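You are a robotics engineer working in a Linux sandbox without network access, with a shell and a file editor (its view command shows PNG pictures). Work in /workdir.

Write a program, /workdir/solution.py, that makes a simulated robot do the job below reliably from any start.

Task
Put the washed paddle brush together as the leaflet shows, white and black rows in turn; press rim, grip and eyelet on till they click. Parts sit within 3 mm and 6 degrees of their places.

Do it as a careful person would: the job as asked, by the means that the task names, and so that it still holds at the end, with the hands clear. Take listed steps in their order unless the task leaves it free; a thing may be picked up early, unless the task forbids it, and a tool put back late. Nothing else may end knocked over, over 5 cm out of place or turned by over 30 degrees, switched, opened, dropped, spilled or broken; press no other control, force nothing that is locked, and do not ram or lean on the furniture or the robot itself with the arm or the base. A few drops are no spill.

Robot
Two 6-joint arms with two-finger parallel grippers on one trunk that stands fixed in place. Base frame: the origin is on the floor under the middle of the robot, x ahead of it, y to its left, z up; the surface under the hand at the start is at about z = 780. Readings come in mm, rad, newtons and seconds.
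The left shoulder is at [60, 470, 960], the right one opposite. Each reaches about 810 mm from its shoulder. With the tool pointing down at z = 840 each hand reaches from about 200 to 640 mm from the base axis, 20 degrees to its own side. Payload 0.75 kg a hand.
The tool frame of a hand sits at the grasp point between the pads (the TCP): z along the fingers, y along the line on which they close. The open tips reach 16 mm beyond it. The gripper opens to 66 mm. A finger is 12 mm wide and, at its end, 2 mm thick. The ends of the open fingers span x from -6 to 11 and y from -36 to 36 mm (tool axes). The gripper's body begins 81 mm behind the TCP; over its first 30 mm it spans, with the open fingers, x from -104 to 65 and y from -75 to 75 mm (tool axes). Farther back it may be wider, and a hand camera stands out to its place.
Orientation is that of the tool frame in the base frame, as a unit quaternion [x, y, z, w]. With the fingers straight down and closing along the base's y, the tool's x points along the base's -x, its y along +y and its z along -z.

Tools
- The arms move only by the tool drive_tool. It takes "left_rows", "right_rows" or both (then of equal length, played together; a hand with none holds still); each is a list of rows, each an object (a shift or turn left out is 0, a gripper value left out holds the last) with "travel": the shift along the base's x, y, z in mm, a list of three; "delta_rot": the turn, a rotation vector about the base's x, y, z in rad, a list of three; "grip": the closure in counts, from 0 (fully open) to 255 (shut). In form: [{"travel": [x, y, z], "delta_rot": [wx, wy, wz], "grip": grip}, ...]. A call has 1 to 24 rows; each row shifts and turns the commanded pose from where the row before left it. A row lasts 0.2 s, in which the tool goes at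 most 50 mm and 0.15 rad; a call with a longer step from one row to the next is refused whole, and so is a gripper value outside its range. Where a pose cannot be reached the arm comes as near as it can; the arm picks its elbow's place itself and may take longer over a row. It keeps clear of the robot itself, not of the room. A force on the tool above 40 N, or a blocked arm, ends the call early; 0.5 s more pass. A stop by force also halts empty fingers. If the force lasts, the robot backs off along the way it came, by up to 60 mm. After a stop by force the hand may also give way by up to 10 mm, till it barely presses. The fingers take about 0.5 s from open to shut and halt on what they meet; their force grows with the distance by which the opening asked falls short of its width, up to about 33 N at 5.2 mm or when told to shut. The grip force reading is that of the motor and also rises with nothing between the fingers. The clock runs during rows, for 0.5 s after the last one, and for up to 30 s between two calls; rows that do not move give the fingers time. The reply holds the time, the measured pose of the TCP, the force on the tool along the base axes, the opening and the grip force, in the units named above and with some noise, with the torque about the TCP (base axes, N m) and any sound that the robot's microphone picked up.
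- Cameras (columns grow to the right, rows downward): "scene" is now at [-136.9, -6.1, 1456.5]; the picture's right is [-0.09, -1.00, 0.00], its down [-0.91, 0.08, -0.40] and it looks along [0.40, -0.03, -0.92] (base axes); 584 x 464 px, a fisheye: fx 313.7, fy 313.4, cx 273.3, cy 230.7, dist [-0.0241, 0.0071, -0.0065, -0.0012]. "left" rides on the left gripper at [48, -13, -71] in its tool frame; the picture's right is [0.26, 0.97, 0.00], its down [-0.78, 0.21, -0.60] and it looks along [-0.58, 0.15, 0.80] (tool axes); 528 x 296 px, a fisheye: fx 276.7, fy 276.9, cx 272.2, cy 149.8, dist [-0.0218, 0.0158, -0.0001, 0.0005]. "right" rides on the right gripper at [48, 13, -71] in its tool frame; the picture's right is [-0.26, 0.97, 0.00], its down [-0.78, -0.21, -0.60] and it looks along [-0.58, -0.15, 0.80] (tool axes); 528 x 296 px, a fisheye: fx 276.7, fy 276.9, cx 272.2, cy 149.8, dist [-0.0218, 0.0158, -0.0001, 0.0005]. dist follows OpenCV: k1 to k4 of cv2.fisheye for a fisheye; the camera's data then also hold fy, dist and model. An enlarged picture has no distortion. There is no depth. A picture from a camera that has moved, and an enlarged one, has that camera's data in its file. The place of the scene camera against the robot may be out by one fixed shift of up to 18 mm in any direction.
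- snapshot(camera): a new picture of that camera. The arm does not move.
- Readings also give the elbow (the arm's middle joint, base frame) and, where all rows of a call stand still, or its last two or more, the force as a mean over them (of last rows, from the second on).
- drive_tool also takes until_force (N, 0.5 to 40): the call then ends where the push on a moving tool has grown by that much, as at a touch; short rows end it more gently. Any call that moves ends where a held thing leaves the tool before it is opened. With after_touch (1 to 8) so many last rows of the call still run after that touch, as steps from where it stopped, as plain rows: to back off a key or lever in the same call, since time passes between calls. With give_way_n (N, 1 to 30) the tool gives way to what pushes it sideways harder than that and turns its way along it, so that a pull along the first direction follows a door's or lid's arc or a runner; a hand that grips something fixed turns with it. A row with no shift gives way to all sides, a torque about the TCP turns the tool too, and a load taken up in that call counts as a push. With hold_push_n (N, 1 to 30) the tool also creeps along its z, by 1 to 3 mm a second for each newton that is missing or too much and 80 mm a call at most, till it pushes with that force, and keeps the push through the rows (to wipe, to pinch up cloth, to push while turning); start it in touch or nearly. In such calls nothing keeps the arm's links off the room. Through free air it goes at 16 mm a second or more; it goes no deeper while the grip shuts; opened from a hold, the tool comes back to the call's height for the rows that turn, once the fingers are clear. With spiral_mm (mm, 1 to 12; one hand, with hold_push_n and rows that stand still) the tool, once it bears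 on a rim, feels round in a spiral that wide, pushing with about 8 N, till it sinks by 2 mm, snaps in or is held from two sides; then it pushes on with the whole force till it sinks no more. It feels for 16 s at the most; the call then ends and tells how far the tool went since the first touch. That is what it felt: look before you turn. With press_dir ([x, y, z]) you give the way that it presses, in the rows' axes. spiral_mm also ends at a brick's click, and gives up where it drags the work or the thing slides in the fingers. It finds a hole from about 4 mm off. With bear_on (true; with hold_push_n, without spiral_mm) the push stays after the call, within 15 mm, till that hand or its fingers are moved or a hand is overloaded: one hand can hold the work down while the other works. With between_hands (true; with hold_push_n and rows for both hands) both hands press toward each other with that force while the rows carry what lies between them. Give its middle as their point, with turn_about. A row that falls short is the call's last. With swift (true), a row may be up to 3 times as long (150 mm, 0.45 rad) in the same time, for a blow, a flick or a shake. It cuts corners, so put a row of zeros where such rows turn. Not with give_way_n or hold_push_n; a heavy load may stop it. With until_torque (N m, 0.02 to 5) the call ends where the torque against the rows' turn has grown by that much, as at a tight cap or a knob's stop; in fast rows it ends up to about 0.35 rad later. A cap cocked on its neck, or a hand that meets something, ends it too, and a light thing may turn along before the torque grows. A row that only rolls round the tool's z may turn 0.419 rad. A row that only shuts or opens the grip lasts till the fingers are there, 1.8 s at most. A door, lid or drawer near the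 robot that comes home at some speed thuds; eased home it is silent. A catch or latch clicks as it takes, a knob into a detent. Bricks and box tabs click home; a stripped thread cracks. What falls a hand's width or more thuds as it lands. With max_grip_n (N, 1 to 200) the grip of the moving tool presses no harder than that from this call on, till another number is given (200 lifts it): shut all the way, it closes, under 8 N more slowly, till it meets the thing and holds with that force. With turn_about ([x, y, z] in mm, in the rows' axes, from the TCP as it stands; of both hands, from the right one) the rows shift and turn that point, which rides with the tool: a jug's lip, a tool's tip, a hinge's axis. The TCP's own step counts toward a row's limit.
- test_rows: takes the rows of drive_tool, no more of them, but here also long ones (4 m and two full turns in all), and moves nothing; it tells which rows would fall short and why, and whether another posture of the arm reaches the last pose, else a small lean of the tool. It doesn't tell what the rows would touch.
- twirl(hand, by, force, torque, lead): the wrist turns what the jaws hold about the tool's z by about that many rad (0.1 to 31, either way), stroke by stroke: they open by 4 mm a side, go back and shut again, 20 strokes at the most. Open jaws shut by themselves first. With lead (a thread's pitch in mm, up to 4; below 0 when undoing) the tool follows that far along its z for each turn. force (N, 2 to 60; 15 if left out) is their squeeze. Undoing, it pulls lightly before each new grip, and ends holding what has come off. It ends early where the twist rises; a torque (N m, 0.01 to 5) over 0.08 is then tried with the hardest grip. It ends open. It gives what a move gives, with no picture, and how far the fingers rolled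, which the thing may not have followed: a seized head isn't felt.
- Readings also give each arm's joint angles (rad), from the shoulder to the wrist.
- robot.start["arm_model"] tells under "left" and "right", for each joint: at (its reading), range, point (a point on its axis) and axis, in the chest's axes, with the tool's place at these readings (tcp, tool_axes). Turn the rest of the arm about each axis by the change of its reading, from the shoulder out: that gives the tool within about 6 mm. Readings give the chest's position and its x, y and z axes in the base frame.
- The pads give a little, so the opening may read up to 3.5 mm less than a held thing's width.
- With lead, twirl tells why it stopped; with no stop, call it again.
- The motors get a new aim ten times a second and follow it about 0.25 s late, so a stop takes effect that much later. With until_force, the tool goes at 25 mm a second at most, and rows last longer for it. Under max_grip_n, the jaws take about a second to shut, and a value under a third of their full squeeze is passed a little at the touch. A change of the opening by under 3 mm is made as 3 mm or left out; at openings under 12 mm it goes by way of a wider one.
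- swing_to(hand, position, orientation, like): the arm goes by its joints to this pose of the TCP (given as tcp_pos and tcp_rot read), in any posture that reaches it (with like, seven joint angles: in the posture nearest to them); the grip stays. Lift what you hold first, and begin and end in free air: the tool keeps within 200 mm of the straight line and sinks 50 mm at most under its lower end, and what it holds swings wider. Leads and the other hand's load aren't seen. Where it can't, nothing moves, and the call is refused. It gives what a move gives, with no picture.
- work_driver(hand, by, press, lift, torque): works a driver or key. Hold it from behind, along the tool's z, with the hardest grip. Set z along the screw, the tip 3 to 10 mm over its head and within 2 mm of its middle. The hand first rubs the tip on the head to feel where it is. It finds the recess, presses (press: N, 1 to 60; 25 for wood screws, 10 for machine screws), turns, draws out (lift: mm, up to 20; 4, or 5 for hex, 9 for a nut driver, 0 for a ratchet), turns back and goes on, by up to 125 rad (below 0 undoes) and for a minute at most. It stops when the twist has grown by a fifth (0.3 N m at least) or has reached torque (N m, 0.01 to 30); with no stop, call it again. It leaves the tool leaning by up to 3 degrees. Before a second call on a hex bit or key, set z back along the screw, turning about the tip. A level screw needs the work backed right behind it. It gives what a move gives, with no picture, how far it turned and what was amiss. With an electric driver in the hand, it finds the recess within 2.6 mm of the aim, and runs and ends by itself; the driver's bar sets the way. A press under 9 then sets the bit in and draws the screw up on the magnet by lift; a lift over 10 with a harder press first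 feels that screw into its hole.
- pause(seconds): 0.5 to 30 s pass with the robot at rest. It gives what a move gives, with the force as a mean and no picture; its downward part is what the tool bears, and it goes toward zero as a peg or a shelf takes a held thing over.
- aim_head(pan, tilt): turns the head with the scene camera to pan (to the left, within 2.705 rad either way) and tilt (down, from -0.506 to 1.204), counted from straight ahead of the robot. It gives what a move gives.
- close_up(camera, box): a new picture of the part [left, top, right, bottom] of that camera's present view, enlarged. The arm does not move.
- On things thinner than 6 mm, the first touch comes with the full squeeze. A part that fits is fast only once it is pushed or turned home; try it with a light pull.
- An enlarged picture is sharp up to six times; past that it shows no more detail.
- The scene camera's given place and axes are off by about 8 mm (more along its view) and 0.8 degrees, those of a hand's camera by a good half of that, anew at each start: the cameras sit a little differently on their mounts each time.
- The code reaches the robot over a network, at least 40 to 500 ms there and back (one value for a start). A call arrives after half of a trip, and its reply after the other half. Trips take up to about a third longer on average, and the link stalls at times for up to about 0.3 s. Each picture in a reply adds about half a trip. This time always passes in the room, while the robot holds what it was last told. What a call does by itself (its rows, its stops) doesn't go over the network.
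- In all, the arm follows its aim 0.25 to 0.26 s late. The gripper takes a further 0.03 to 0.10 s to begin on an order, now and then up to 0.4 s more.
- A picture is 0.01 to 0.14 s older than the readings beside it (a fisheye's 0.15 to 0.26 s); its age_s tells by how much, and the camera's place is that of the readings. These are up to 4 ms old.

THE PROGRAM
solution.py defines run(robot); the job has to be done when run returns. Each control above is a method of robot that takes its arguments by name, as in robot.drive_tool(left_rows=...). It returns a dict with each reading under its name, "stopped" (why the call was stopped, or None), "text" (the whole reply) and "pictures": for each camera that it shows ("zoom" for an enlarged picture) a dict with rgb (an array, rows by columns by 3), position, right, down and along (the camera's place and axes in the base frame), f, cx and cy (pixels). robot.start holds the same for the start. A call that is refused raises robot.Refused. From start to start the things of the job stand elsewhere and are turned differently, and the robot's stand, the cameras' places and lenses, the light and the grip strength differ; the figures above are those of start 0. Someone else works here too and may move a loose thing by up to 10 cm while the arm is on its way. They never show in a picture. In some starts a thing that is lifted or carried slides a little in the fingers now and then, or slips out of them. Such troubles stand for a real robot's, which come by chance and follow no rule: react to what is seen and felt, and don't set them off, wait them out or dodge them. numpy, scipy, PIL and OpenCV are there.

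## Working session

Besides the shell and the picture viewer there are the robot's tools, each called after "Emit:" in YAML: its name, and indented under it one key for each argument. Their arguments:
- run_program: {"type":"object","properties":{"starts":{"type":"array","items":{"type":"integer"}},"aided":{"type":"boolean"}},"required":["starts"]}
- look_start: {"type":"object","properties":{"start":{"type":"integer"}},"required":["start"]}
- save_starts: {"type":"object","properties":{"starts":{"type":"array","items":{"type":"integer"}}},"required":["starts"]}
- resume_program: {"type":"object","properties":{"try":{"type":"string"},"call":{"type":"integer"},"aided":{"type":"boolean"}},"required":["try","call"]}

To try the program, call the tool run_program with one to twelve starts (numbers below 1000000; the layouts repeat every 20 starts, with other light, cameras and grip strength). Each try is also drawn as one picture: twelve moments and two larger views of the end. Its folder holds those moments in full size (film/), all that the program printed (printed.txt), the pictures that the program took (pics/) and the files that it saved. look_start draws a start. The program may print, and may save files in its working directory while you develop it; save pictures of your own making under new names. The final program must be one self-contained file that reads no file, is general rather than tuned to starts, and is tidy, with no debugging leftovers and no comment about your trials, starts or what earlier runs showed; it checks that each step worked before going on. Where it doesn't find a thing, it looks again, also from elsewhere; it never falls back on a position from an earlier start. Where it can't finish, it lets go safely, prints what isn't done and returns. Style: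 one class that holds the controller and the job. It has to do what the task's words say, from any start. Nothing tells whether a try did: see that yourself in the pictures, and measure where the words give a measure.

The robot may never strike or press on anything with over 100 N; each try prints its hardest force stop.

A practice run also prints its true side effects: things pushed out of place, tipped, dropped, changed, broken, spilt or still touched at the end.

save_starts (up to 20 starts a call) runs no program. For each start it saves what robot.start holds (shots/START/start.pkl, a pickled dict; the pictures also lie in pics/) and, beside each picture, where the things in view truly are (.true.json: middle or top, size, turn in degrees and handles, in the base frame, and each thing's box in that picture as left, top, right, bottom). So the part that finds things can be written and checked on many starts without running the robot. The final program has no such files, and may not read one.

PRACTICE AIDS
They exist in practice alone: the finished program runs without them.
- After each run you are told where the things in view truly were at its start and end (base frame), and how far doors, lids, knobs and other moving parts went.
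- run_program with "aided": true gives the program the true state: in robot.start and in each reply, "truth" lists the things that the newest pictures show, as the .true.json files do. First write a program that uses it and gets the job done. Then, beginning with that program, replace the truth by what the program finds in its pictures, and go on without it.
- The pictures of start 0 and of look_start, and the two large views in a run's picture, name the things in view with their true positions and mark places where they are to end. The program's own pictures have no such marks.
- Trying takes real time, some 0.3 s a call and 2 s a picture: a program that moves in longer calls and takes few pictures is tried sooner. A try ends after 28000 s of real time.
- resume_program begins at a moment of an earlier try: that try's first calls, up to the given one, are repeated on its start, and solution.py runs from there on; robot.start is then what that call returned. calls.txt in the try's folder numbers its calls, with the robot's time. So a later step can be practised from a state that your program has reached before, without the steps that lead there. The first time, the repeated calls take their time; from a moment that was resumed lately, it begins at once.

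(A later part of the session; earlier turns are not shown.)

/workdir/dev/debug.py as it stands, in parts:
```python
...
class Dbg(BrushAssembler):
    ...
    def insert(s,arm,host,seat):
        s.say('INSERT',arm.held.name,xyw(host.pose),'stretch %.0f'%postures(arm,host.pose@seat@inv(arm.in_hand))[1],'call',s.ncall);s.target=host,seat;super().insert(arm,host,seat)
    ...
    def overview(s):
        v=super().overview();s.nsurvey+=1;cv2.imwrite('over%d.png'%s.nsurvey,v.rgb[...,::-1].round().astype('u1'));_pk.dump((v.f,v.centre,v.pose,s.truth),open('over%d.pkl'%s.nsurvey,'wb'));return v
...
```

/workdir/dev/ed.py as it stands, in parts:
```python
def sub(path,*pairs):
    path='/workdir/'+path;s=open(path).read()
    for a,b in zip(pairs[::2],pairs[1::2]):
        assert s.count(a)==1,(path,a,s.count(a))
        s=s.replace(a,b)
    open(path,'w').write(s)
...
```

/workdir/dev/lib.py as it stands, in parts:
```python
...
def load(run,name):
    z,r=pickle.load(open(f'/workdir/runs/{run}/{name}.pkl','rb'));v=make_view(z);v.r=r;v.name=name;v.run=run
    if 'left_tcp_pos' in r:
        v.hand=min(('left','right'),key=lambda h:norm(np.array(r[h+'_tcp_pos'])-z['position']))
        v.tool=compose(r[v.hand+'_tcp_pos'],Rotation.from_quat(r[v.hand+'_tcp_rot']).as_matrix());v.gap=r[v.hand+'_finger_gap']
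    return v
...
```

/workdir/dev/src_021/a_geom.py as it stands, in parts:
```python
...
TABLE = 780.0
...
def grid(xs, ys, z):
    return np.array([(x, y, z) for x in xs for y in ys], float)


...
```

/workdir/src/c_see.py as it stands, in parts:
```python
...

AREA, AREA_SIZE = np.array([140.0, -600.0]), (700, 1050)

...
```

```bash
cd /workdir; cat src/g_job.py; cat dev/debug.py
```

```text
    # ------------------------------------------------------------ the view from the head

    def overview(self):
        """The whole table as one sharp picture, seen straight down from the scene camera."""
        for arm in self.arms:
            self.park(arm)
        self.call("aim_head", pan=0.0, tilt=0.8)
        lens = self.call("snapshot", camera="scene")["pictures"]["scene"]
        into = inv(camera_pose(lens))
        return mosaic([self.close_up("scene", lens, apply(into, grid((x, x + 350), (y, y + 350), TABLE)))
                       for x in (AREA[0], AREA[0] + 350) for y in AREA[1] + np.array([0, 350, 700])])

    def survey(self, things):
        self.overview()

    # ------------------------------------------------------------ planning

    def free_spots(self, thing, rest, count):
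        """Up to so many poses on the bare table with room for a thing and for the fingers, and their costs."""
        yaws = range(0, thing.shape.period or 1 if rest[2, 2] > 0.9 else 360, 15)
        turned = np.array([frame(yaw=yaw) @ rest for yaw in yaws])
        places = grid(AREA[0] + np.arange(0, 600, 16), AREA[1] + np.arange(0, 1050, 16), TABLE)
        room = self.bare.copy()
        for other in self.things:
            if other is not thing and not other.host:
                cv2.fillConvexPoly(room, footprint(other), 0)
        room = cv2.distanceTransform(room, cv2.DIST_L2, 5)
        places = places[room[tuple((places[:, :2] - AREA).astype(int).T)] > 25]
        spots = np.tile(turned, (len(places), 1, 1))
        spots[:, :3, 3] += np.repeat(places, len(turned), 0)
        rim = thing.shape.edges[:, :3][::len(thing.shape.edges) // 60]
        cells = rim @ spots[:, :2, :3].transpose(0, 2, 1) + spots[:, None, :2, 3] - AREA
        clear = sample(room, cells[..., ::-1], cv2.BORDER_CONSTANT).min(1)
        keep = np.random.default_rng(0).permutation(np.flatnonzero(clear > 20))[:count]
        return spots[keep], 2 * np.exp(-(clear[keep] - 20) / 8)

    def reach_costs(self, poses):
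        return np.array([strain(arm, poses) for arm in self.arms])

    def table_costs(self, thing, count=2000):
        """Free spots, and the cost of holding a thing there by arm, spot and grasp."""
        grasps, all_spots, all_costs = thing.grasps, [], []
        for rest in thing.shape.rests[:2]:
            spots, tightness = self.free_spots(thing, rest, count)
            holding = grasps.costs + crowding(rest @ grasps.poses, grasps.widths, [], 0) + (rest[2, 2] < 0.9)
            costs, usable = np.full((2, len(spots), len(holding)), np.inf), np.isfinite(holding)
            costs[..., usable] = (holding[usable] + tightness[:, None]
                                  + self.reach_costs(spots[:, None] @ grasps.poses[usable]))
            all_spots.append(spots)
            all_costs.append(costs)
        return np.concatenate(all_spots), np.concatenate(all_costs, 1)

    def seat_costs(self, part, body_poses):
        """The cost of setting a part in, by arm, pose of the body, seat and grasp."""
        brush = SimpleNamespace(shape=self.body.shape, pose=np.eye(4))
        costs = np.full((2, len(body_poses), len(part.seats), len(part.grasps.costs)), np.inf)
        for index, seat in enumerate(part.seats):
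            poses = seat @ part.grasps.poses
            holding = part.grasps.costs + crowding(raised(poses, 0.3 * part.depth), part.grasps.widths, [brush], 0)
            if part.name in ("cushion", "grip"):
                holding = holding + (poses[:, 0, 0] < 0)
            usable = np.isfinite(holding)
            costs[:, :, index, usable] = holding[usable] + self.reach_costs(body_poses[:, None] @ poses[usable])
        return costs

    def grasp_costs(self, thing):
        """The cost of taking a thing from where it lies, by arm and grasp."""
        grasps, floor = thing.grasps, min(TABLE, corners_of(thing)[:, 2].min())
        poses = thing.pose @ grasps.poses
        leans = np.degrees(np.arccos(-poses[:, 2, 2].clip(-1, 1)))
        return (crowding(poses, grasps.widths, self.neighbours(thing, 120), floor) + (leans / 40) ** 2
                + np.where(leans < 55, thing.shunned, np.inf) + self.reach_costs(poses))

    def supply(self, thing):
        """By arm and grasp, the least cost of getting a thing into the hand."""
        costs = self.grasp_costs(thing)
        if thing.host:
            return costs
        there = self.table_costs(thing)[1]
        return ferried(ferried(costs, there)[0], there)[0]

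    def plan(self, thing, goal_costs):
        """The cost of getting a thing to a goal that costs so much by arm and grasp, and the first move.

        A move is an arm, a grasp, and the spot where the thing is set down to be taken anew, if any.
        """
        taking, onward = self.grasp_costs(thing), goal_costs
        if (taking + goal_costs).min() > MOVE_COST + 2:
            spots, there = self.table_costs(thing)
            onward, by_spot = ferried(ferried(goal_costs, there)[0], there)
        side, index = np.unravel_index((taking + onward).argmin(), taking.shape)
        direct = goal_costs[side, index] <= onward[side, index]
        spot = None if direct else spots[(by_spot + there[side, :, index]).argmin()]
        return (taking + onward).min(), (self.arms[side], index, spot)

    def work_spot(self, parts):
        """Where the body lies best for these parts, the first of which can't wait. None if it may stay."""
        spots, there = self.table_costs(self.body, 12000)
        moving = MOVE_COST + (self.supply(self.body)[:, None] + there).min((0, 2))
        keep = np.argsort(moving)[:min(np.isfinite(moving).sum(), 4000)]
        spots, total = np.concatenate([[self.body.pose], spots[keep]]), np.r_[0, moving[keep]]
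        for part in parts:
            costs = (self.supply(part)[:, None, None] + self.seat_costs(part, spots)).min((0, 2, 3))
            total += np.minimum(costs, 1000 if part is parts[0] else 25)
            keep = np.argsort(total)[:1500 if len(part.seats) < 4 else 1]
            spots, total = spots[keep], total[keep]
        return None if np.allclose(spots[0], self.body.pose) else spots[0]

    # ------------------------------------------------------------ picking up and setting down

    def take(self, thing, goal_costs, target=None):
        """Picks a thing up for a goal, ferrying it first if need be. Gives the arm, or None if there is no way.

        The target is looked at beforehand, while the hand is empty.
        """
        guide = thing.host or thing
        for _ in range(12):
            cost, (arm, index, spot) = self.plan(thing, goal_costs())
            if cost > 40:
                if thing.host or thing.seen_by:
                    return None
                arm = min(self.arms, key=lambda arm: norm(middle_of(thing) - arm.shoulder))
                self.sight(arm, guide, levelled(thing.pose) @ tool_pose(0, 0, 0, 10))
            elif target and spot is None and target.seen_by is not arm:
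                self.sight(arm, target, target.pose @ tool_pose(0, 0, 0, 10))
            elif guide.seen_by is not arm:
                self.sight(arm, guide, thing.pose @ thing.grasps.poses[index])
            else:
                self.pick(arm, thing, index)
                if spot is None:
                    arm.index = index
                    return arm
                self.put(arm, spot)
        raise Trouble(f"no grasp for the {thing.name} was found")

    def pick(self, arm, thing, index):
        guide, grasp, width = thing.host or thing, thing.grasps.poses[index], thing.grasps.widths[index]
        above = max(corners_of(thing)[:, 2].max() - apply(thing.pose @ grasp, TIP)[2], 0) + 7
        self.approach(arm, guide, inv(guide.pose) @ thing.pose @ grasp, above + 22, opening_for(width))
        similar = norm(thing.grasps.poses[:, :3, 1] - grasp[:3, 1], axis=1) < 0.3
        thing.shunned = thing.shunned + similar * 0.5 + (np.arange(len(similar)) == index)
        self.travel(arm, raised(thing.pose @ grasp, above), stride=15)
        self.arrive(arm, raised(thing.pose @ grasp, 0.5))
        for _ in range(3):
            self.settle(arm, thing.pose @ grasp, TIP, MEDIUM, tries=5)
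            self.look(arm, guide, NEAR)
            miss = offset(thing.pose @ grasp @ frame(*TIP), self.pose(arm) @ frame(*TIP))[:3]
            if norm(miss) < 1.6:
                break
        if norm(miss) > 3:
            guide.seen_by = None
            raise Trouble(f"the fingers do not get down to the {thing.name}")

        if apply(self.pose(arm), TIP + grid((-5, 5), (0,), 0))[:, 2].min() < corners_of(thing)[:, 2].min() + 2 and (
                thing.pose[2, 2] < 0.5):
            self.sink(arm, apply(self.pose(arm), TIP)[2] - 4, TIP)
        tips = grasp @ frame(*TIP)
        miss = offset(thing.pose @ tips, self.pose(arm) @ frame(*TIP))
        self.set_gap(arm, 0)
        if not width - 5 < self.gap(arm) < width + 2:
            self.set_gap(arm, opening_for(width))
            guide.seen_by = None
            raise Trouble(f"the fingers did not close on the {thing.name}")
        arm.in_hand = arm.anchor = frame(*TIP) @ inv(nudge(tips, miss * [1, 0, 1, 0, 1, 0]))
        arm.held, arm.held_match, arm.width, arm.origin = thing, None, width, (thing.host, thing.seat, thing.pose)
        thing.host, thing.shunned = None, thing.shunned * 0.5
        self.rise(arm, 42)
        self.check_held(arm)

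    def let_go(self, arm):
        thing = arm.held
        thing.pose, thing.level, arm.held = self.pose(arm) @ arm.in_hand, None, None
        self.set_gap(arm, opening_for(arm.width))
        self.rise(arm, 30)

    def put(self, arm, spot):
        """Sets what the hand holds down on the table."""
        self.go_to(arm, self.within_reach(arm, spot @ inv(arm.in_hand), (spot @ inv(arm.in_hand))[2, 3] + 30))
        self.check_held(arm)
        goal = spot @ inv(arm.in_hand)
        self.arrive(arm, raised(goal, 7))
        height = apply(goal, TIP)[2]
        for depth in (2, 6, 10):
            self.sink(arm, height - depth, TIP)
            if apply(self.pose(arm), TIP)[2] > height - depth + 2:
                break
        arm.held.seen_by = None
        self.let_go(arm)

    def insert(self, arm, host, seat):
        """Sets what the hand holds into a seat of the body or the rack, and lets go of it there."""
        part = arm.held

        def goal(height):
            return raised(host.pose @ seat, height) @ inv(arm.in_hand)

        if host.seen_by is not arm:
            self.sight(arm, host, goal(0))
        self.approach(arm, host, seat @ inv(arm.in_hand), 30)
        self.travel(arm, goal(part.depth + 12), stride=8)
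        rest, shift = CLICK_TRAVEL if part.presses else 0, np.zeros(2)
        for attempt in range(10):
            dither = RANDOM.normal(0, 0.12 * min(attempt, 5), 2)
            self.look(arm, host, LOOSE if attempt else NEAR)
            self.arrive(arm, goal(part.depth + 6.5))
            for slack in (3, part.slack):
                self.settle(arm, frame(*shift + dither) @ goal(part.depth - 0.5), arm.in_hand[:3, 3],
                            FINE * [slack, slack, 1, 1, 1, slack], 5.5)
                if slack > part.slack:
                    self.look(arm, host, TIGHT)
            self.sink(arm, (host.pose @ seat)[2, 3] + rest - 2, arm.in_hand[:3, 3])
            self.look(arm, host, LOOSE)
            if standing_out(part, host.pose @ seat) < rest + (0.55 + 0.03 * attempt) * (part.depth - rest):
                part.seen_by = arm
                return self.let_go(arm)
            shift = np.clip(shift - 0.3 * ((part.pose - host.pose @ seat)[:2, 3] - dither), -1, 1)
            self.rise(arm, part.depth + 12 - offset(host.pose @ seat, part.pose)[2])
        raise Trouble(f"the {part.name} does not go in")

    # ------------------------------------------------------------ the job

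    def inspect(self, arm, part):
        """Looks at a part that has been let go. Gives its seat if it is in there, or ready to be pressed home."""
        view = self.look(arm, self.body, LOOSE)
        seat = min(part.seats, key=lambda seat: norm(offset(self.body.pose @ seat, part.pose)[3:]))
        rest = CLICK_TRAVEL if part.presses else 0
        prior = raised(self.body.pose @ seat, rest)
        fit = self.fit(arm, view, part, np.array([1.2, 1.2, 1.0, 0.03, 0.03, 0.02]), prior)
        if fit.match > 0.45 and norm(offset(prior, fit.pose)[:2]) < 2.2:
            part.pose = fit.pose
            if standing_out(part, prior) < 0.6 * part.depth:
                return seat
        part.seen_by = None
        raise Trouble(f"the {part.name} is not in its place")

    def press_home(self, arm, part, seat):
        """Presses on a part with the fingertips, harder each time, till it clicks."""
        poses = self.body.pose @ seat @ part.presses.poses
        turned = norm(poses[:, :3, 0] - self.pose(arm)[:3, 0], axis=1)
        brush = SimpleNamespace(shape=self.body.shape, pose=self.body.pose)
        index = np.argmin(part.presses.costs + strain(arm, poses) + turned
                          + crowding(poses, part.presses.widths, [brush], TABLE))

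        def goal(height):
            return raised(self.body.pose @ seat @ part.presses.poses[index], CLICK_TRAVEL + height)

        clicks = self.clicks
        self.travel(arm, goal(28), stride=20, gap=part.presses.widths[index])
        self.look(arm, self.body, NEAR)
        self.arrive(arm, goal(6))
        self.settle(arm, goal(0), TIP, MEDIUM * [0.8, 0.8, 2.5, 1, 1, 2], 5)
        self.sink(arm, apply(goal(-3), TIP)[2], TIP)
        for force in (14, 20, 26, 31):
            if self.clicks > clicks:
                break
            self.press(arm, force, TIP)
        self.relax(arm)
        self.rise(arm, 30)

    def clear_body(self, spared=None):
        """Takes away one part that lies on the body or against it. False if there is none."""
        if self.body.seen_by is None:
            arm = min(self.arms, key=lambda arm: norm(middle_of(self.body) - arm.shoulder))
            self.sight(arm, self.body, self.body.pose @ tool_pose(90, 0, 0, 10))
        for part in self.parts:
            if part is not spared and not part.host and overlaps(part, self.body):
                spots, costs = self.table_costs(part)
                arm = self.take(part, lambda: costs.min(1, initial=np.inf))
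                if arm:
                    costs = costs[self.arms.index(arm), :, arm.index] + 0.3 * self.reach_costs(
                        frame(z=10) @ spots @ DOWN).min(0).clip(max=10) + norm(spots[:, :3, 3] - part.pose[:3, 3], axis=1) / 200
                    self.put(arm, spots[costs.argmin()])
                    return True
        return False

    def arrange(self):
        """One try at getting the body to where the arms can best work on it. True once it lies there."""
        spot, grasps = self.work_spot(self.parts), self.body.grasps
        if spot is None:
            return True
        if self.clear_body():
            return False
        arm = self.take(self.body, lambda: grasps.costs + crowding(grasps.poses, grasps.widths, [], 0)
                        + self.reach_costs(spot @ grasps.poses))
        if arm is None:
            raise Trouble("the body cannot be moved")
        self.put(arm, spot)
        return True

    def fit_part(self, part):
        """One try at putting a part into the brush. True once it is in."""
        def goal_costs():
            return self.seat_costs(part, self.body.pose[None])[:, 0]

        arm = next((arm for arm in self.arms if arm.held is part), None)
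        if arm is None and self.clear_body(part):
            return False
        arm = arm or self.take(part, lambda: goal_costs().min(1), self.body)
        if arm is None:
            self.arrange()
            return False
        clicks = self.clicks
        self.insert(arm, self.body, part.seats[goal_costs()[self.arms.index(arm), :, arm.index].argmin()])
        for _ in range(4):
            seat = self.inspect(arm, part)
            if not part.presses or self.clicks > clicks:
                self.body.shape = joined(self.body.shape, part.shape, seat, part.shape.colour is not None)
                return True
            self.press_home(arm, part, seat)
        raise Trouble(f"the {part.name} does not click home")

    def recover(self, trouble):
        """Gets the hands clear after a trouble, and looks for what is missing."""
        for arm in self.arms:
            arm.lead[:] = 0
            if arm.parked:
                continue
            if arm.held and not self.holding(arm):
                arm.held.pose = levelled(self.pose(arm) @ arm.in_hand)
                arm.held.seen_by, arm.held = None, None
            self.relax(arm)
            if self.pose(arm)[2, 3] < TABLE + CRUISE - 20:
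                self.rise(arm, 25)
            if arm.held and (trouble.missing or arm.held is self.body):
                self.put_back(arm)
        if trouble.missing:
            trouble.missing.absent.append(middle_of(trouble.missing))
            self.survey([trouble.missing])

    def put_back(self, arm):
        part, (host, seat, pose) = arm.held, arm.origin
        if host:
            self.insert(arm, host, seat)
            part.host, part.pose = host, host.pose @ seat
        else:
            self.put(arm, pose)

    def persist(self, step, tries):
        """Repeats a step till it says that it is done, recovering from what goes wrong."""
        trouble = None
        for _ in range(tries):
            try:
                if trouble:
                    self.recover(trouble)
                trouble = None
                if step():
                    return
            except Trouble as new:
                trouble = new
                self.note(new)
        raise trouble or Trouble("it cannot be reached")

    def note(self, trouble):
        print(f"{self.reply['time_s']:.0f} s: {trouble}")

    def assemble(self):
        for arm in self.arms:
            self.park(arm)
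        for arm in self.arms:
            self.persist(lambda: self.find_fingers(arm), 3)
        self.survey([self.body, self.rack, *(part for part in self.parts if part.name[:3] != "row")])
        for arm in self.arms:
            self.persist(lambda: self.calibrate(arm), 4)
        self.persist(self.arrange, 8)
        while self.parts:
            self.persist(lambda: self.fit_part(self.parts[0]), 8)
            self.parts.pop(0)
        for arm in self.arms:
            self.park(arm)

import pickle as _pk, sys as _sys, traceback as _tb, time as _time
np.set_printoptions(suppress=True,linewidth=170,precision=1)
def fmt(o):return np.r_[o[:3],np.degrees(o[3:])]
def xyw(T):return '(%.0f %.0f %.0f y%.0f t%.0f)'%(*T[:3,3],yaw_of(T),tilt_of(T))
KEYS=(('brush body','body',frame(60.5)),('cushion','cushion',frame()),('brush rim','rim',frame()),('handle grip','grip',frame()),('eyelet','eyelet',frame()),('drying rack','rack',frame()))
class Dbg(BrushAssembler):
    def __init__(s,robot):
        s.log=open('log.txt','w');s.nview=0;s.nfit=0;s.fits=[];s.ncall=0;s.truth={};s.nsurvey=0;s.settles=[];s.moves=[];s.last=[];s.sunk=False
        super().__init__(robot)
    def say(s,*a):print('%.0f'%s.reply['time_s'],*a,file=s.log,flush=True)
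    def note(s,t):s.say('TROUBLE',t,'call',s.ncall);super().note(t)
    def call(s,c,**k):
        r=super().call(c,**k);s.ncall+=1
        for t in r.get('truth',[]):s.truth[t['name'] if 'row' not in t['name'] and 'hairb' not in t['name'] else (t['name'],round(t['centre'][1]/20))]=t
        s.last=r.get('truth') or s.last
        extra=[l for l in r['text'].split('\n') if l.startswith('heard')]
        if extra or r['stopped']:s.say('   !',_sys._getframe(2).f_code.co_name,r['stopped'],extra)
        return r
    def close_up(s,*a):
        v=super().close_up(*a);s.nview+=1;v.n=s.nview;cv2.imwrite('view%03d.jpg'%v.n,v.rgb[...,::-1],[1,95]);return v
    def settle(s,arm,goal,point,tol,hover=0.,**k):
        n=super().settle(arm,goal,point,tol,hover,**k);s.settles.append(n);s.say('   settle',n,fmt(pose_error(s.pose(arm)@frame(*point),goal@frame(*point))));return n
    def fit(s,arm,view,thing,spread,prior=None):
        global locate
        L=locate;got=[]
        def spy(*a,**kw):
            f=L(*a,**kw);got.append((a,f.pose.copy()));return f
        locate=spy
        try:fit=super().fit(arm,view,thing,spread,prior)
        finally:locate=L
        (v,sh,pr,sp,scr),T=got[-1];s.nfit+=1
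        s.say('   fit',s.nfit,_sys._getframe(1).f_code.co_name[:5],thing.name,'%.2f %.2f'%(fit.match,fit.share),fmt(offset(thing.pose,fit.pose)),'z%.1f'%fit.pose[2,3],s.tr(thing))
        s.fits.append(dict(n=s.nfit,view=view.n,name=thing.name,f=v.f,centre=v.centre,cam=v.pose,shape=sh,prior=pr,spread=sp,screens=scr.astype('f4'),pose=T,match=fit.match,share=fit.share,q=s.joints(arm),bias=arm.bias.copy(),mount=arm.mount,arm=arm.name,tcp=s.reply[arm.name+'_tcp_pos'],held=arm.held and arm.held.name,who=_sys._getframe(1).f_code.co_name,time=s.reply['time_s']))
        return fit
    def pick(s,arm,thing,i):
        G=thing.grasps.poses[i];s.say('PICK',arm.name,thing.name,xyw(thing.pose),'grasp',i,'lean',i%10*10-45,'stretch %.0f'%postures(arm,thing.pose@G)[1],'call',s.ncall)
        super().pick(arm,thing,i);s.say(' held',s.gap(arm),fmt(offset(inv(G),arm.in_hand)))
    def put(s,arm,spot):
        t=arm.held;s.say('PUT',t.name,xyw(spot));super().put(arm,spot);s.say(' put',fmt(offset(spot,t.pose)))
    def insert(s,arm,host,seat):
        s.say('INSERT',arm.held.name,xyw(host.pose),'stretch %.0f'%postures(arm,host.pose@seat@inv(arm.in_hand))[1],'call',s.ncall);s.target=host,seat;super().insert(arm,host,seat)
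    def sink(s,arm,h,p):
        super().sink(arm,h,p);s.sunk=True;who=_sys._getframe(1).f_code.co_name
        s.say(' sunk',who,fmt(offset(s.target[0].pose@s.target[1],s.pose(arm)@arm.in_hand)) if who=='insert' else '%.1f'%(apply(s.pose(arm),p)[2]-h),s.reply[arm.name+'_ft_force'][2])
    def press(s,arm,f,p):
        a=apply(s.pose(arm),p);super().press(arm,f,p);s.say(' press',f,apply(s.pose(arm),p)-a,s.reply[arm.name+'_ft_force'])
    def inspect(s,arm,part):
        try:return super().inspect(arm,part)
        finally:
            seat=s.body.pose@min(part.seats,key=lambda seat:norm(offset(s.body.pose@seat,part.pose)[3:]));s.say(' seat',part.name,fmt(offset(seat,part.pose)),'out %.1f'%standing_out(part,seat),s.tr(part))
    def tr(s,t):
        k=[k for k,n,_ in KEYS if n==t.name];c=[x for x in s.last if (k[0] if k else 'row') in x['name']]
        if not c:return ''
        x=min(c,key=lambda x:norm(middle_of(t)-x['centre']));return 'T(%.0f %.0f %.0f y%.0f)'%(*x['centre'],x.get('yaw',0))
    def look(s,arm,thing,spread):
        v=super().look(arm,thing,spread)
        if arm.held and spread is LOOSE and s.sunk:s.say(' contact',fmt(offset(s.target[0].pose@s.target[1],arm.held.pose)),'out %.1f'%standing_out(arm.held,s.target[0].pose@s.target[1]),s.tr(arm.held))
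        s.sunk=False;return v
    def work_spot(s,parts):
        t=_time.time();r=super().work_spot(parts);s.say('SPOT',None if r is None else xyw(r),'%.0fs'%(_time.time()-t));return r
    def overview(s):
        v=super().overview();s.nsurvey+=1;cv2.imwrite('over%d.png'%s.nsurvey,v.rgb[...,::-1].round().astype('u1'));_pk.dump((v.f,v.centre,v.pose,s.truth),open('over%d.pkl'%s.nsurvey,'wb'));return v
    def calibrate(s,arm):
        r=super().calibrate(arm);s.say('CAL',arm.name,r,(arm.bias*1e3).round(),s.scene_shift,'call',s.ncall);return r
    def come_to_rest(s,arm,goal,used):
        q=s.joints(arm);super().come_to_rest(arm,goal,used);q1=s.joints(arm);s.moves.append((arm.name,q,goal,used,q1,arm.lead.copy()))
    def dump(s):_pk.dump((s.moves,s.fits),open('dump.pkl','wb'))
def from_truth(s,things,truth,noise):
    P={}
    for t in truth:
        if 'foot_top_z' not in t:continue
        T=frame(t['centre'][0],t['centre'][1],TABLE,t['yaw'])
        for key,name,loc in KEYS:
            if key in t['name']:P[name]=frame(*noise)@T@loc
        if 'board' in t['name']:board=t['centre']
    for t in things:
        if t.name in P:t.pose=P[t.name];t.seen_by=None
    if s.rack in things:
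        for r,x in zip([p for p in s.parts if p.name[:3]=='row'],RACK_SLOTS):r.host=s.rack;r.seat=frame(x,0,11,90);r.pose=s.rack.pose@r.seat
    if s.bare is None:
        s.bare=np.zeros(AREA_SIZE,'u1');X,Y=np.mgrid[:700,:1050]+AREA[:,None,None];x,y=board[:2]
        s.bare[(X>x-178)&(X<x+160)&(Y>y-115)&(Y<440)&~((abs(X-x)<125)&(abs(Y-y)<85))]=1
        for t in truth:
            if 'hairbrush' in t['name']:s.bare[(abs(X-t['centre'][0])<120)&(abs(Y-t['centre'][1])<40)]=0
class Aided(Dbg):
    def survey(s,things):
        s.overview();from_truth(s,things,s.truth.values(),(8,-10)+s.scene_shift[:2]);s.say('SURVEY',[t.name+xyw(t.pose) for t in things])
def run(robot):
    b=(Aided if 'truth' in robot.start else Dbg)(robot)
    try:b.assemble();print('done',np.mean(b.settles).round(1))
    except Exception: b.say(_tb.format_exc());print(_tb.format_exc()[-160:])
    b.dump()
```

```bash
cd /workdir; cat dev/t4.py dev/t5.py dev/lib.py dev/show.py dev/lg.sh dev/ed.py dev/t3.py; ls runs | tail -30; ls shots; ls shots/0 shots/0/pics
```

```text
import sys,json,time,pickle,io
exec(open('solution.py').read())
class R:pass
for n in map(int,sys.argv[1:]):
    r=R();r.start=pickle.load(open(f'shots/{n}/start.pkl','rb'));b=BrushAssembler(r)
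    truth=[x for c in('scene','left','right') for x in json.load(open(f'shots/{n}/pics/000_{c}.true.json'))['things']]
    if n==3:truth.append(dict(name='board',centre=[380,-185],yaw=0,foot_top_z=0))
    if n==11:truth.append(dict(name='eyelet',centre=[560,-300],yaw=0,foot_top_z=0))
    from_truth(b,[b.body,b.rack,*b.parts],truth,(0,0));out=[]
    for t in truth:
        for key,name,loc in KEYS:
            if key in t['name'] and t['foot_top_z']:
                th=[x for x in b.things if x.name==name][0];th.pose[2,3]=t['centre'][2]-th.shape.height/2 if name not in('body','rack') else 780
    for p in list(b.parts):
        for k in range(2):
            if p.name=='cushion' and not k or k:
                t=time.time();sp=b.work_spot(b.parts);out.append('[%s %.0fs]'%(None if sp is None else xyw(sp),time.time()-t))
                if sp is not None:b.body.pose=sp
            c,(arm,i,spot)=b.plan(p,b.seat_costs(p,b.body.pose[None])[:,0].min(1))
            if c<=40:break
        out.append('%s:%.0f%s%d%s'%(p.name[:3].replace('row','r'),c,arm.name[0],i%10*10-45,'' if spot is None else '>%d,%d'%tuple(spot[:2,3])))
        b.body.shape=joined(b.body.shape,p.shape,p.seats[0],p.shape.colour is not None);b.parts.pop(0)
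    print(n,*out,flush=True)
import sys,json,pickle
exec(open('solution.py').read())
class R:pass
for n,name in((0,'cushion'),(1,'grip'),(1,'cushion'),(13,'body'),(10,'cushion'),(12,'grip'),(8,'grip')):
    r=R();r.start=pickle.load(open(f'shots/{n}/start.pkl','rb'));b=BrushAssembler(r)
    truth=[x for c in('scene','left','right') for x in json.load(open(f'shots/{n}/pics/000_{c}.true.json'))['things']]
    from_truth(b,[b.body,b.rack,*b.parts],truth,(0,0));t=[x for x in b.things if x.name==name][0]
    P=t.pose@t.grasps.poses;print(n,name,xyw(t.pose),{x['name'].split()[-1]:(x['centre'][:2],x['yaw']) for x in truth if x['name'].split()[-1] in('board','leaflet','body','cushion')})
    cr=crowding(P,t.grasps.widths,b.neighbours(t,120),780)
    for a in b.arms:
        q,s,f=postures(a,P);k=np.argsort(s+1000*np.isinf(cr))[:2];print('  ',a.name,[(int(i),int(i%10*10-45),int(s[i]),float(round(cr[i],1)),q[i,3:].round(1).tolist()) for i in k])
import pickle,sys,glob,time
for f in sorted(glob.glob('/workdir/src/[a-d]_*.py')): exec(compile(open(f).read(),f,'exec'))
from scipy.optimize import least_squares
np.set_printoptions(suppress=True,linewidth=160,precision=2)
def load(run,name):
    z,r=pickle.load(open(f'/workdir/runs/{run}/{name}.pkl','rb'));v=make_view(z);v.r=r;v.name=name;v.run=run
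    if 'left_tcp_pos' in r:
        v.hand=min(('left','right'),key=lambda h:norm(np.array(r[h+'_tcp_pos'])-z['position']))
        v.tool=compose(r[v.hand+'_tcp_pos'],Rotation.from_quat(r[v.hand+'_tcp_rot']).as_matrix());v.gap=r[v.hand+'_finger_gap']
    return v
_cal={}
def fingers(v):
    key=(v.run,v.hand)
    if key not in _cal:
        try:u=load(v.run,f'fin_{v.hand}0')
        except FileNotFoundError:u=None
        if u is None:_cal[key]=(inv(v.pose)@v.tool,5)
        else:
            T=inv(u.pose)@u.tool
            f=fit_edges(u,finger_shape(u.gap),T,T,np.array([5,5,5,.01,.01,.01]),np.zeros((0,6,4)),5)
            print('cal',key,inv(f.pose)[:3,3],round(f.match,2));_cal[key]=(f.pose,1)
    T,g=_cal[key];return moved(T,finger_shape(v.gap).solids,g)
def bright(rgb):return np.clip(255*(rgb/np.percentile(rgb,99.5))**.8,0,255).astype('u1')
def draw(v,shape,T,screens,s=1,txt='',crop=False):
    p=edge_profiles(v,shape,T,screens,14,.5);im=bright(v.rgb);o=np.zeros(2)
    if crop and p is not None:
        lo,hi=p.where.min(0),p.where.max(0);w=int(min(528,(hi-lo).max()+30));o=np.clip(((lo+hi-w)/2).astype(int),0,528-w)
        im=im[o[1]:o[1]+w,o[0]:o[0]+w];s=s*528/w
    im=cv2.resize(im,None,fx=s,fy=s,interpolation=cv2.INTER_CUBIC if s>1 else cv2.INTER_AREA)
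    if p is not None:
        sh,w=nearest_edges(p,.5,1.)
        for u,a,b in zip(p.where-o,sh,w):
            x,y=np.round((u+.5)*s-1).astype(int)
            if 0<=x<im.shape[1] and 0<=y<im.shape[0]:im[y:y+2,x:x+2]=(0,255,0) if abs(a)<1.2 and b>.3 else (0,128,255)
    cv2.putText(im,txt,(3,14),0,.5,(255,255,0),1)
    return im
def save(ims,cols,name='v/a.png'):
    h=max(i.shape[0] for i in ims);w=max(i.shape[1] for i in ims)
    W=np.zeros((h*((len(ims)+cols-1)//cols),w*cols,3),'u1')
    for k,i in enumerate(ims):W[h*(k//cols):h*(k//cols)+i.shape[0],w*(k%cols):w*(k%cols)+i.shape[1]]=i
    cv2.imwrite('/workdir/'+name,W[...,::-1])
def bundle(views,model,par,free,widths):
    par=dict(par)
    for wd in widths:
        sh=model(par);obs=[]
        for v in views:
            p=edge_profiles(v,sh,v.T,v.scr,int(6*wd)+4,.5);s,w=nearest_edges(p,.5,wd);obs.append((p,s,w*p.trust))
        D=[]
        for k in free:
            q=dict(par);q[k]+=1e-3;D.append((model(q).edges-sh.edges)[:,:3]/1e-3)
        D=np.array(D);n=len(free);J=[];r=[];W=[]
        for k,(p,s,w) in enumerate(obs):
            j=np.zeros((len(s),n+6*len(views)));j[:,:n]=(D[:,p.index]*p.jacobian[:,:3]).sum(2).T;j[:,n+6*k:][:,:6]=p.jacobian
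            J.append(j);r.append(s);W.append(w)
        J=np.vstack(J);r=np.concatenate(r);W=np.concatenate(W);x=np.zeros(J.shape[1])
        L=np.diag(np.r_[np.full(n,1.),np.tile([.01,.01,.01,100,100,100],len(views))])
        for it in range(8):
            w=W/(1+((r-J@x)/(.6*wd))**2)**2;x=np.linalg.solve((J.T*w)@J+L,(J.T*w)@r)
        for k,d in zip(free,x):par[k]+=d
        for k,v in enumerate(views):v.T=nudge(v.T,x[n+6*k:][:6])
    print('res',np.median(np.abs(r-J@x)).round(2),{k:round(float(par[k]),2) for k in free})
    return par
def truth(run):
    t=pickle.load(open(f'/workdir/runs/{run}/truth.pkl','rb'));return t
def rectify(v,Tco,z,x0,x1,y0,y1,s):
    X,Y=np.meshgrid(np.arange(x0,x1,1/s),np.arange(y1,y0,-1/s))
    im=sample(bright(v.rgb),pixels(v,apply(Tco,np.stack([X,Y,X*0+z],-1))))
    for x in range(int(np.ceil(x0/5))*5,int(x1),5):
        u=int(round((x-x0)*s));cv2.line(im,(u,0),(u,12 if x%10 else 24),(255,255,0),1)
        if x%10==0:cv2.putText(im,str(x),(u+2,24),0,0.4,(255,255,0),1)
    for y in range(int(np.ceil(y0/5))*5,int(y1),5):
        u=int(round((y1-y)*s));cv2.line(im,(0,u),(12 if y%10 else 24,u),(255,255,0),1)
        if y%10==0:cv2.putText(im,str(y),(12,u-2),0,0.4,(255,255,0),1)
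    return im
import json
def true_pose(start,name):
    for c in['scene','left','right']:
        for x in json.load(open(f'/workdir/shots/{start}/pics/000_{c}.true.json'))['things']:
            if name in x['name']:return frame(x['centre'][0],x['centre'][1],x['foot_top_z'][0],x['yaw'])
def gather(names,thing,local,shape,spread=np.array([12,12,7,.04,.04,.07]),doubt=2):
    V=[]
    for run,ns in names.items():
        for n in ns.split():
            v=load(run,n);v.scr=fingers(v);T0=inv(v.pose)@true_pose(int(run.split('start')[1]),thing)@local;t=time.time()
            T=fit_colour(v,shape,T0,spread,v.scr);f=fit_edges(v,shape,T,T0,spread,v.scr,doubt);v.T=f.pose;v.T0=T0;v.Tc=T;v.match=f.match
            o=offset(T0,v.T);print(run[-2:],n,o[:3].round(1),np.degrees(o[3:]).round(1),'colour off',offset(v.T,T)[:3].round(1),round(f.match,2),round(f.share,2),round(time.time()-t,2));V.append(v)
    return V
import sys
from lib import *
def getfit(run,fits,n):
    d=[f for f in fits if f['n']==n][0];rgb=cv2.imread('/workdir/runs/%s/view%03d.jpg'%(run,d['view']))[...,::-1]
    v=make_view(dict(rgb=rgb,f=d['f'],cx=d['centre'][0],cy=d['centre'][1],position=d['cam'][:3,3],right=d['cam'][:3,0],down=d['cam'][:3,1],along=d['cam'][:3,2]));return v,d
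_d={}
def fits_of(run):
    if run not in _d:_d[run]=pickle.load(open(f'/workdir/runs/{run}/dump.pkl','rb'))[1]
    return _d[run]
if __name__=='__main__':
    import os
    if os.path.exists('v/a.png'):os.remove('v/a.png')
    cols,sc=int(sys.argv[1]),float(sys.argv[2]);ims=[]
    for n in sys.argv[3:]:
        if '_' in n:a,b=n.split('_');run='%03d_start%s'%(int(a),b);continue
        v,d=getfit(run,fits_of(run),int(n.rstrip('cp')));ims.append(draw(v,d['shape'],d['prior'] if 'p' in n else d['pose'],d['screens'],sc,'%s %s %s %.2f'%(run.split('start')[1],n,d['name'],d['match']),'c' in n))
    save(ims,cols)
#!/bin/bash
# lg.sh run start from_time to_time [exclude]
awk -v a=$3 -v b=$4 '$1>=a && $1<=b' /workdir/runs/$(printf %03d $1)_start$2/log.txt | grep -v "${5:-check\|<gene}" | sed 's/  */ /g;s/\[ /[/g;s/0\. /0 /g;s/-0 /0 /g' | cut -c1-120

def sub(path,*pairs):
    path='/workdir/'+path;s=open(path).read()
    for a,b in zip(pairs[::2],pairs[1::2]):
        assert s.count(a)==1,(path,a,s.count(a))
        s=s.replace(a,b)
    open(path,'w').write(s)
def cut(path,start,end,new):
    path='/workdir/'+path;s=open(path).read();assert s.count(start)==1,(start,s.count(start));i=s.index(start);j=s.index(end,i) if end else len(s)
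    open(path,'w').write(s[:i]+new+s[j:])
from lib import *
st=pickle.load(open('shots/3/start.pkl','rb'))
for n in('left','right'):
    a=make_arm(st,n);e=0;c=0
    for k in range(300):
        q=RANDOM.uniform([-1.5,0,0,-1.2,.3,-3],[1.5,1,1.5,1.2,1.8,3]);r=inverse(a,forward(a,q))
        if r is not None:e=max(e,abs(r-q).max());c+=1
    print(c,e,a.limits.T)
for run,start in(('007_start3',3),('007_start16',16),('007_start6',6)):
    V=[load(run,'sc%d'%k) for k in range(6)]
    for name,sh,loc in(('brush body',body_shape(),frame(60.5)),('cushion',cushion_shape(),frame()),('brush rim',rim_shape(),frame()),('handle grip',grip_shape(),frame()),('drying rack',rack_shape(),frame()),('eyelet',eyelet_shape(),frame())):
        t=time.time();C=[]
        for v in V:
            d=v.pose[:3,2];c=v.pose[:3,3]+d*(782-v.pose[2,3])/d[2]
            C+=[(s,T,v) for s,T in candidates(v,sh,c,200,sh.rests[:2])]
        C.sort(key=lambda c:-c[0]);G=true_pose(start,name)@loc;out=[];t=time.time()-t
        for s,T,v in C[:5]:
            f=locate(v,sh,inv(v.pose)@T,np.array([2,2,4,.06,.06,.05]),np.zeros((0,6,4)));out.append('%.2f/%.2f/%.1f %d'%(s,f.match,f.share,norm((T-G)[:2,3])))
        print(start,name[-6:],'%.1fs'%t,' | '.join(out))
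007_start6
008_start3
009_start3
010_start3
011_start3
012_start3
013_start3
014_start3
015_start3
016_start3
017_start15
018_start15
019_start2
019_start4
019_start5
019_start6
020_start2
020_start5
021_start2
021_start4
021_start5
021_start6
022_start2
023_start2
024_start15
024_start16
024_start17
024_start3
024_start7
024_start9
0
1
10
11
12
13
14
15
16
17
18
19
2
3
4
5
6
7
8
9
shots/0:
pics
start.pkl

shots/0/pics:
000_left.json
000_left.png
000_left.true.json
000_right.json
000_right.png
000_right.true.json
000_scene.json
000_scene.png
000_scene.true.json
```

```bash
cd /workdir; python3 - <<'E'
import sys;sys.path.insert(0,'dev')
from ed import *
sub('src/c_see.py','AREA, AREA_SIZE = np.array([140.0, -600.0]), (700, 1050)','AREA, AREA_SIZE = np.array([140.0, -600.0]), (700, 1140)')
sub('src/g_job.py','''grid((x, x + 350), (y, y + 350), TABLE)))
                       for x in (AREA[0], AREA[0] + 350) for y in AREA[1] + np.array([0, 350, 700])])''','''grid((x, x + 350), (y, y + 380), TABLE)))
                       for x in (AREA[0], AREA[0] + 350) for y in AREA[1] + np.array([0, 380, 760])])''',
'np.arange(0, 1050, 16)','np.arange(0, AREA_SIZE[1], 16)')
sub('dev/debug.py','np.mgrid[:700,:1050]','np.mgrid[:700,:AREA_SIZE[1]]')
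E
cat > dev/exp8.py <<'E'
def run(robot):
    b=Dbg(robot);b.overview()
E
./build.sh dev/debug.py dev/exp8.py; python3 - <<'E'
import pickle
d=pickle.load(open('/workdir/runs/024_start7/over1.pkl','rb'))
for k,v in d[3].items():print(k,v)
E
```

```text
paddle brush body {'name': 'paddle brush body', 'centre': [438.0, -124.0, 785.0], 'size': [226.0, 58.0, 11.0], 'yaw': -105.0, 'tilt': 0, 'foot_top_z': [780.0, 791.0]}
('pin row', 11) {'name': 'pin row', 'centre': [308.0, 219.0, 803.0], 'size': [5.0, 45.0, 23.0], 'yaw': -91.0, 'tilt': 0, 'foot_top_z': [791.0, 814.0]}
('bristle row', 6) {'name': 'bristle row', 'centre': [305.0, 111.0, 802.0], 'size': [5.0, 45.0, 21.0], 'yaw': -91.0, 'tilt': 0, 'foot_top_z': [791.0, 812.0]}
('pin row', 10) {'name': 'pin row', 'centre': [307.0, 192.0, 803.0], 'size': [5.0, 45.0, 23.0], 'yaw': -91.0, 'tilt': 0, 'foot_top_z': [791.0, 814.0]}
('bristle row', 4) {'name': 'bristle row', 'centre': [305.0, 84.0, 802.0], 'size': [5.0, 45.0, 21.0], 'yaw': -91.0, 'tilt': 0, 'foot_top_z': [791.0, 812.0]}
('pin row', 8) {'name': 'pin row', 'centre': [307.0, 165.0, 803.0], 'size': [5.0, 45.0, 23.0], 'yaw': -91.0, 'tilt': 0, 'foot_top_z': [791.0, 814.0]}
('bristle row', 3) {'name': 'bristle row', 'centre': [304.0, 57.0, 802.0], 'size': [5.0, 45.0, 21.0], 'yaw': -91.0, 'tilt': 0, 'foot_top_z': [791.0, 812.0]}
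('pin row', 7) {'name': 'pin row', 'centre': [306.0, 138.0, 803.0], 'size': [5.0, 45.0, 23.0], 'yaw': -91.0, 'tilt': 0, 'foot_top_z': [791.0, 814.0]}
slotted cushion {'name': 'slotted cushion', 'centre': [472.0, -170.0, 789.0], 'size': [96.0, 51.0, 10.0], 'yaw': -101.0, 'tilt': 11, 'foot_top_z': [780.0, 799.0]}
brush rim {'name': 'brush rim', 'centre': [369.0, -348.0, 793.0], 'size': [104.0, 58.0, 10.0], 'yaw': -94.0, 'tilt': 0, 'foot_top_z': [788.0, 798.0]}
handle grip {'name': 'handle grip', 'centre': [272.0, -197.0, 786.0], 'size': [66.0, 15.0, 12.0], 'yaw': 153.0, 'tilt': 0, 'foot_top_z': [780.0, 792.0]}
hanging eyelet {'name': 'hanging eyelet', 'centre': [410.0, -246.0, 788.0], 'size': [18.0, 18.0, 16.0], 'yaw': 11.0, 'tilt': 73, 'foot_top_z': [774.0, 802.0]}
brush parts board {'name': 'brush parts board', 'centre': [381.0, -349.0, 787.0], 'size': [150.0, 235.0, 14.0], 'yaw': -94.0, 'tilt': 0, 'foot_top_z': [780.0, 794.0]}
brush leaflet {'name': 'brush leaflet', 'centre': [642.0, -110.0, 913.0], 'size': [420.0, 193.0, 265.0], 'yaw': -84.0, 'tilt': 0, 'foot_top_z': [780.0, 1045.0]}
drying rack {'name': 'drying rack', 'centre': [306.0, 138.0, 788.0], 'size': [205.0, 75.0, 16.0], 'yaw': -91.0, 'tilt': 0, 'foot_top_z': [780.0, 796.0]}
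('hairbrush', 17) {'name': 'hairbrush', 'centre': [563.0, 336.0, 796.0], 'size': [224.0, 56.0, 33.0], 'yaw': 9.0, 'tilt': 0, 'foot_top_z': [780.0, 813.0]}
tail comb {'name': 'tail comb', 'centre': [245.0, -720.0, 759.0], 'size': [210.0, 25.0, 4.0], 'yaw': -82.0, 'tilt': 0, 'foot_top_z': [757.0, 761.0]}
```

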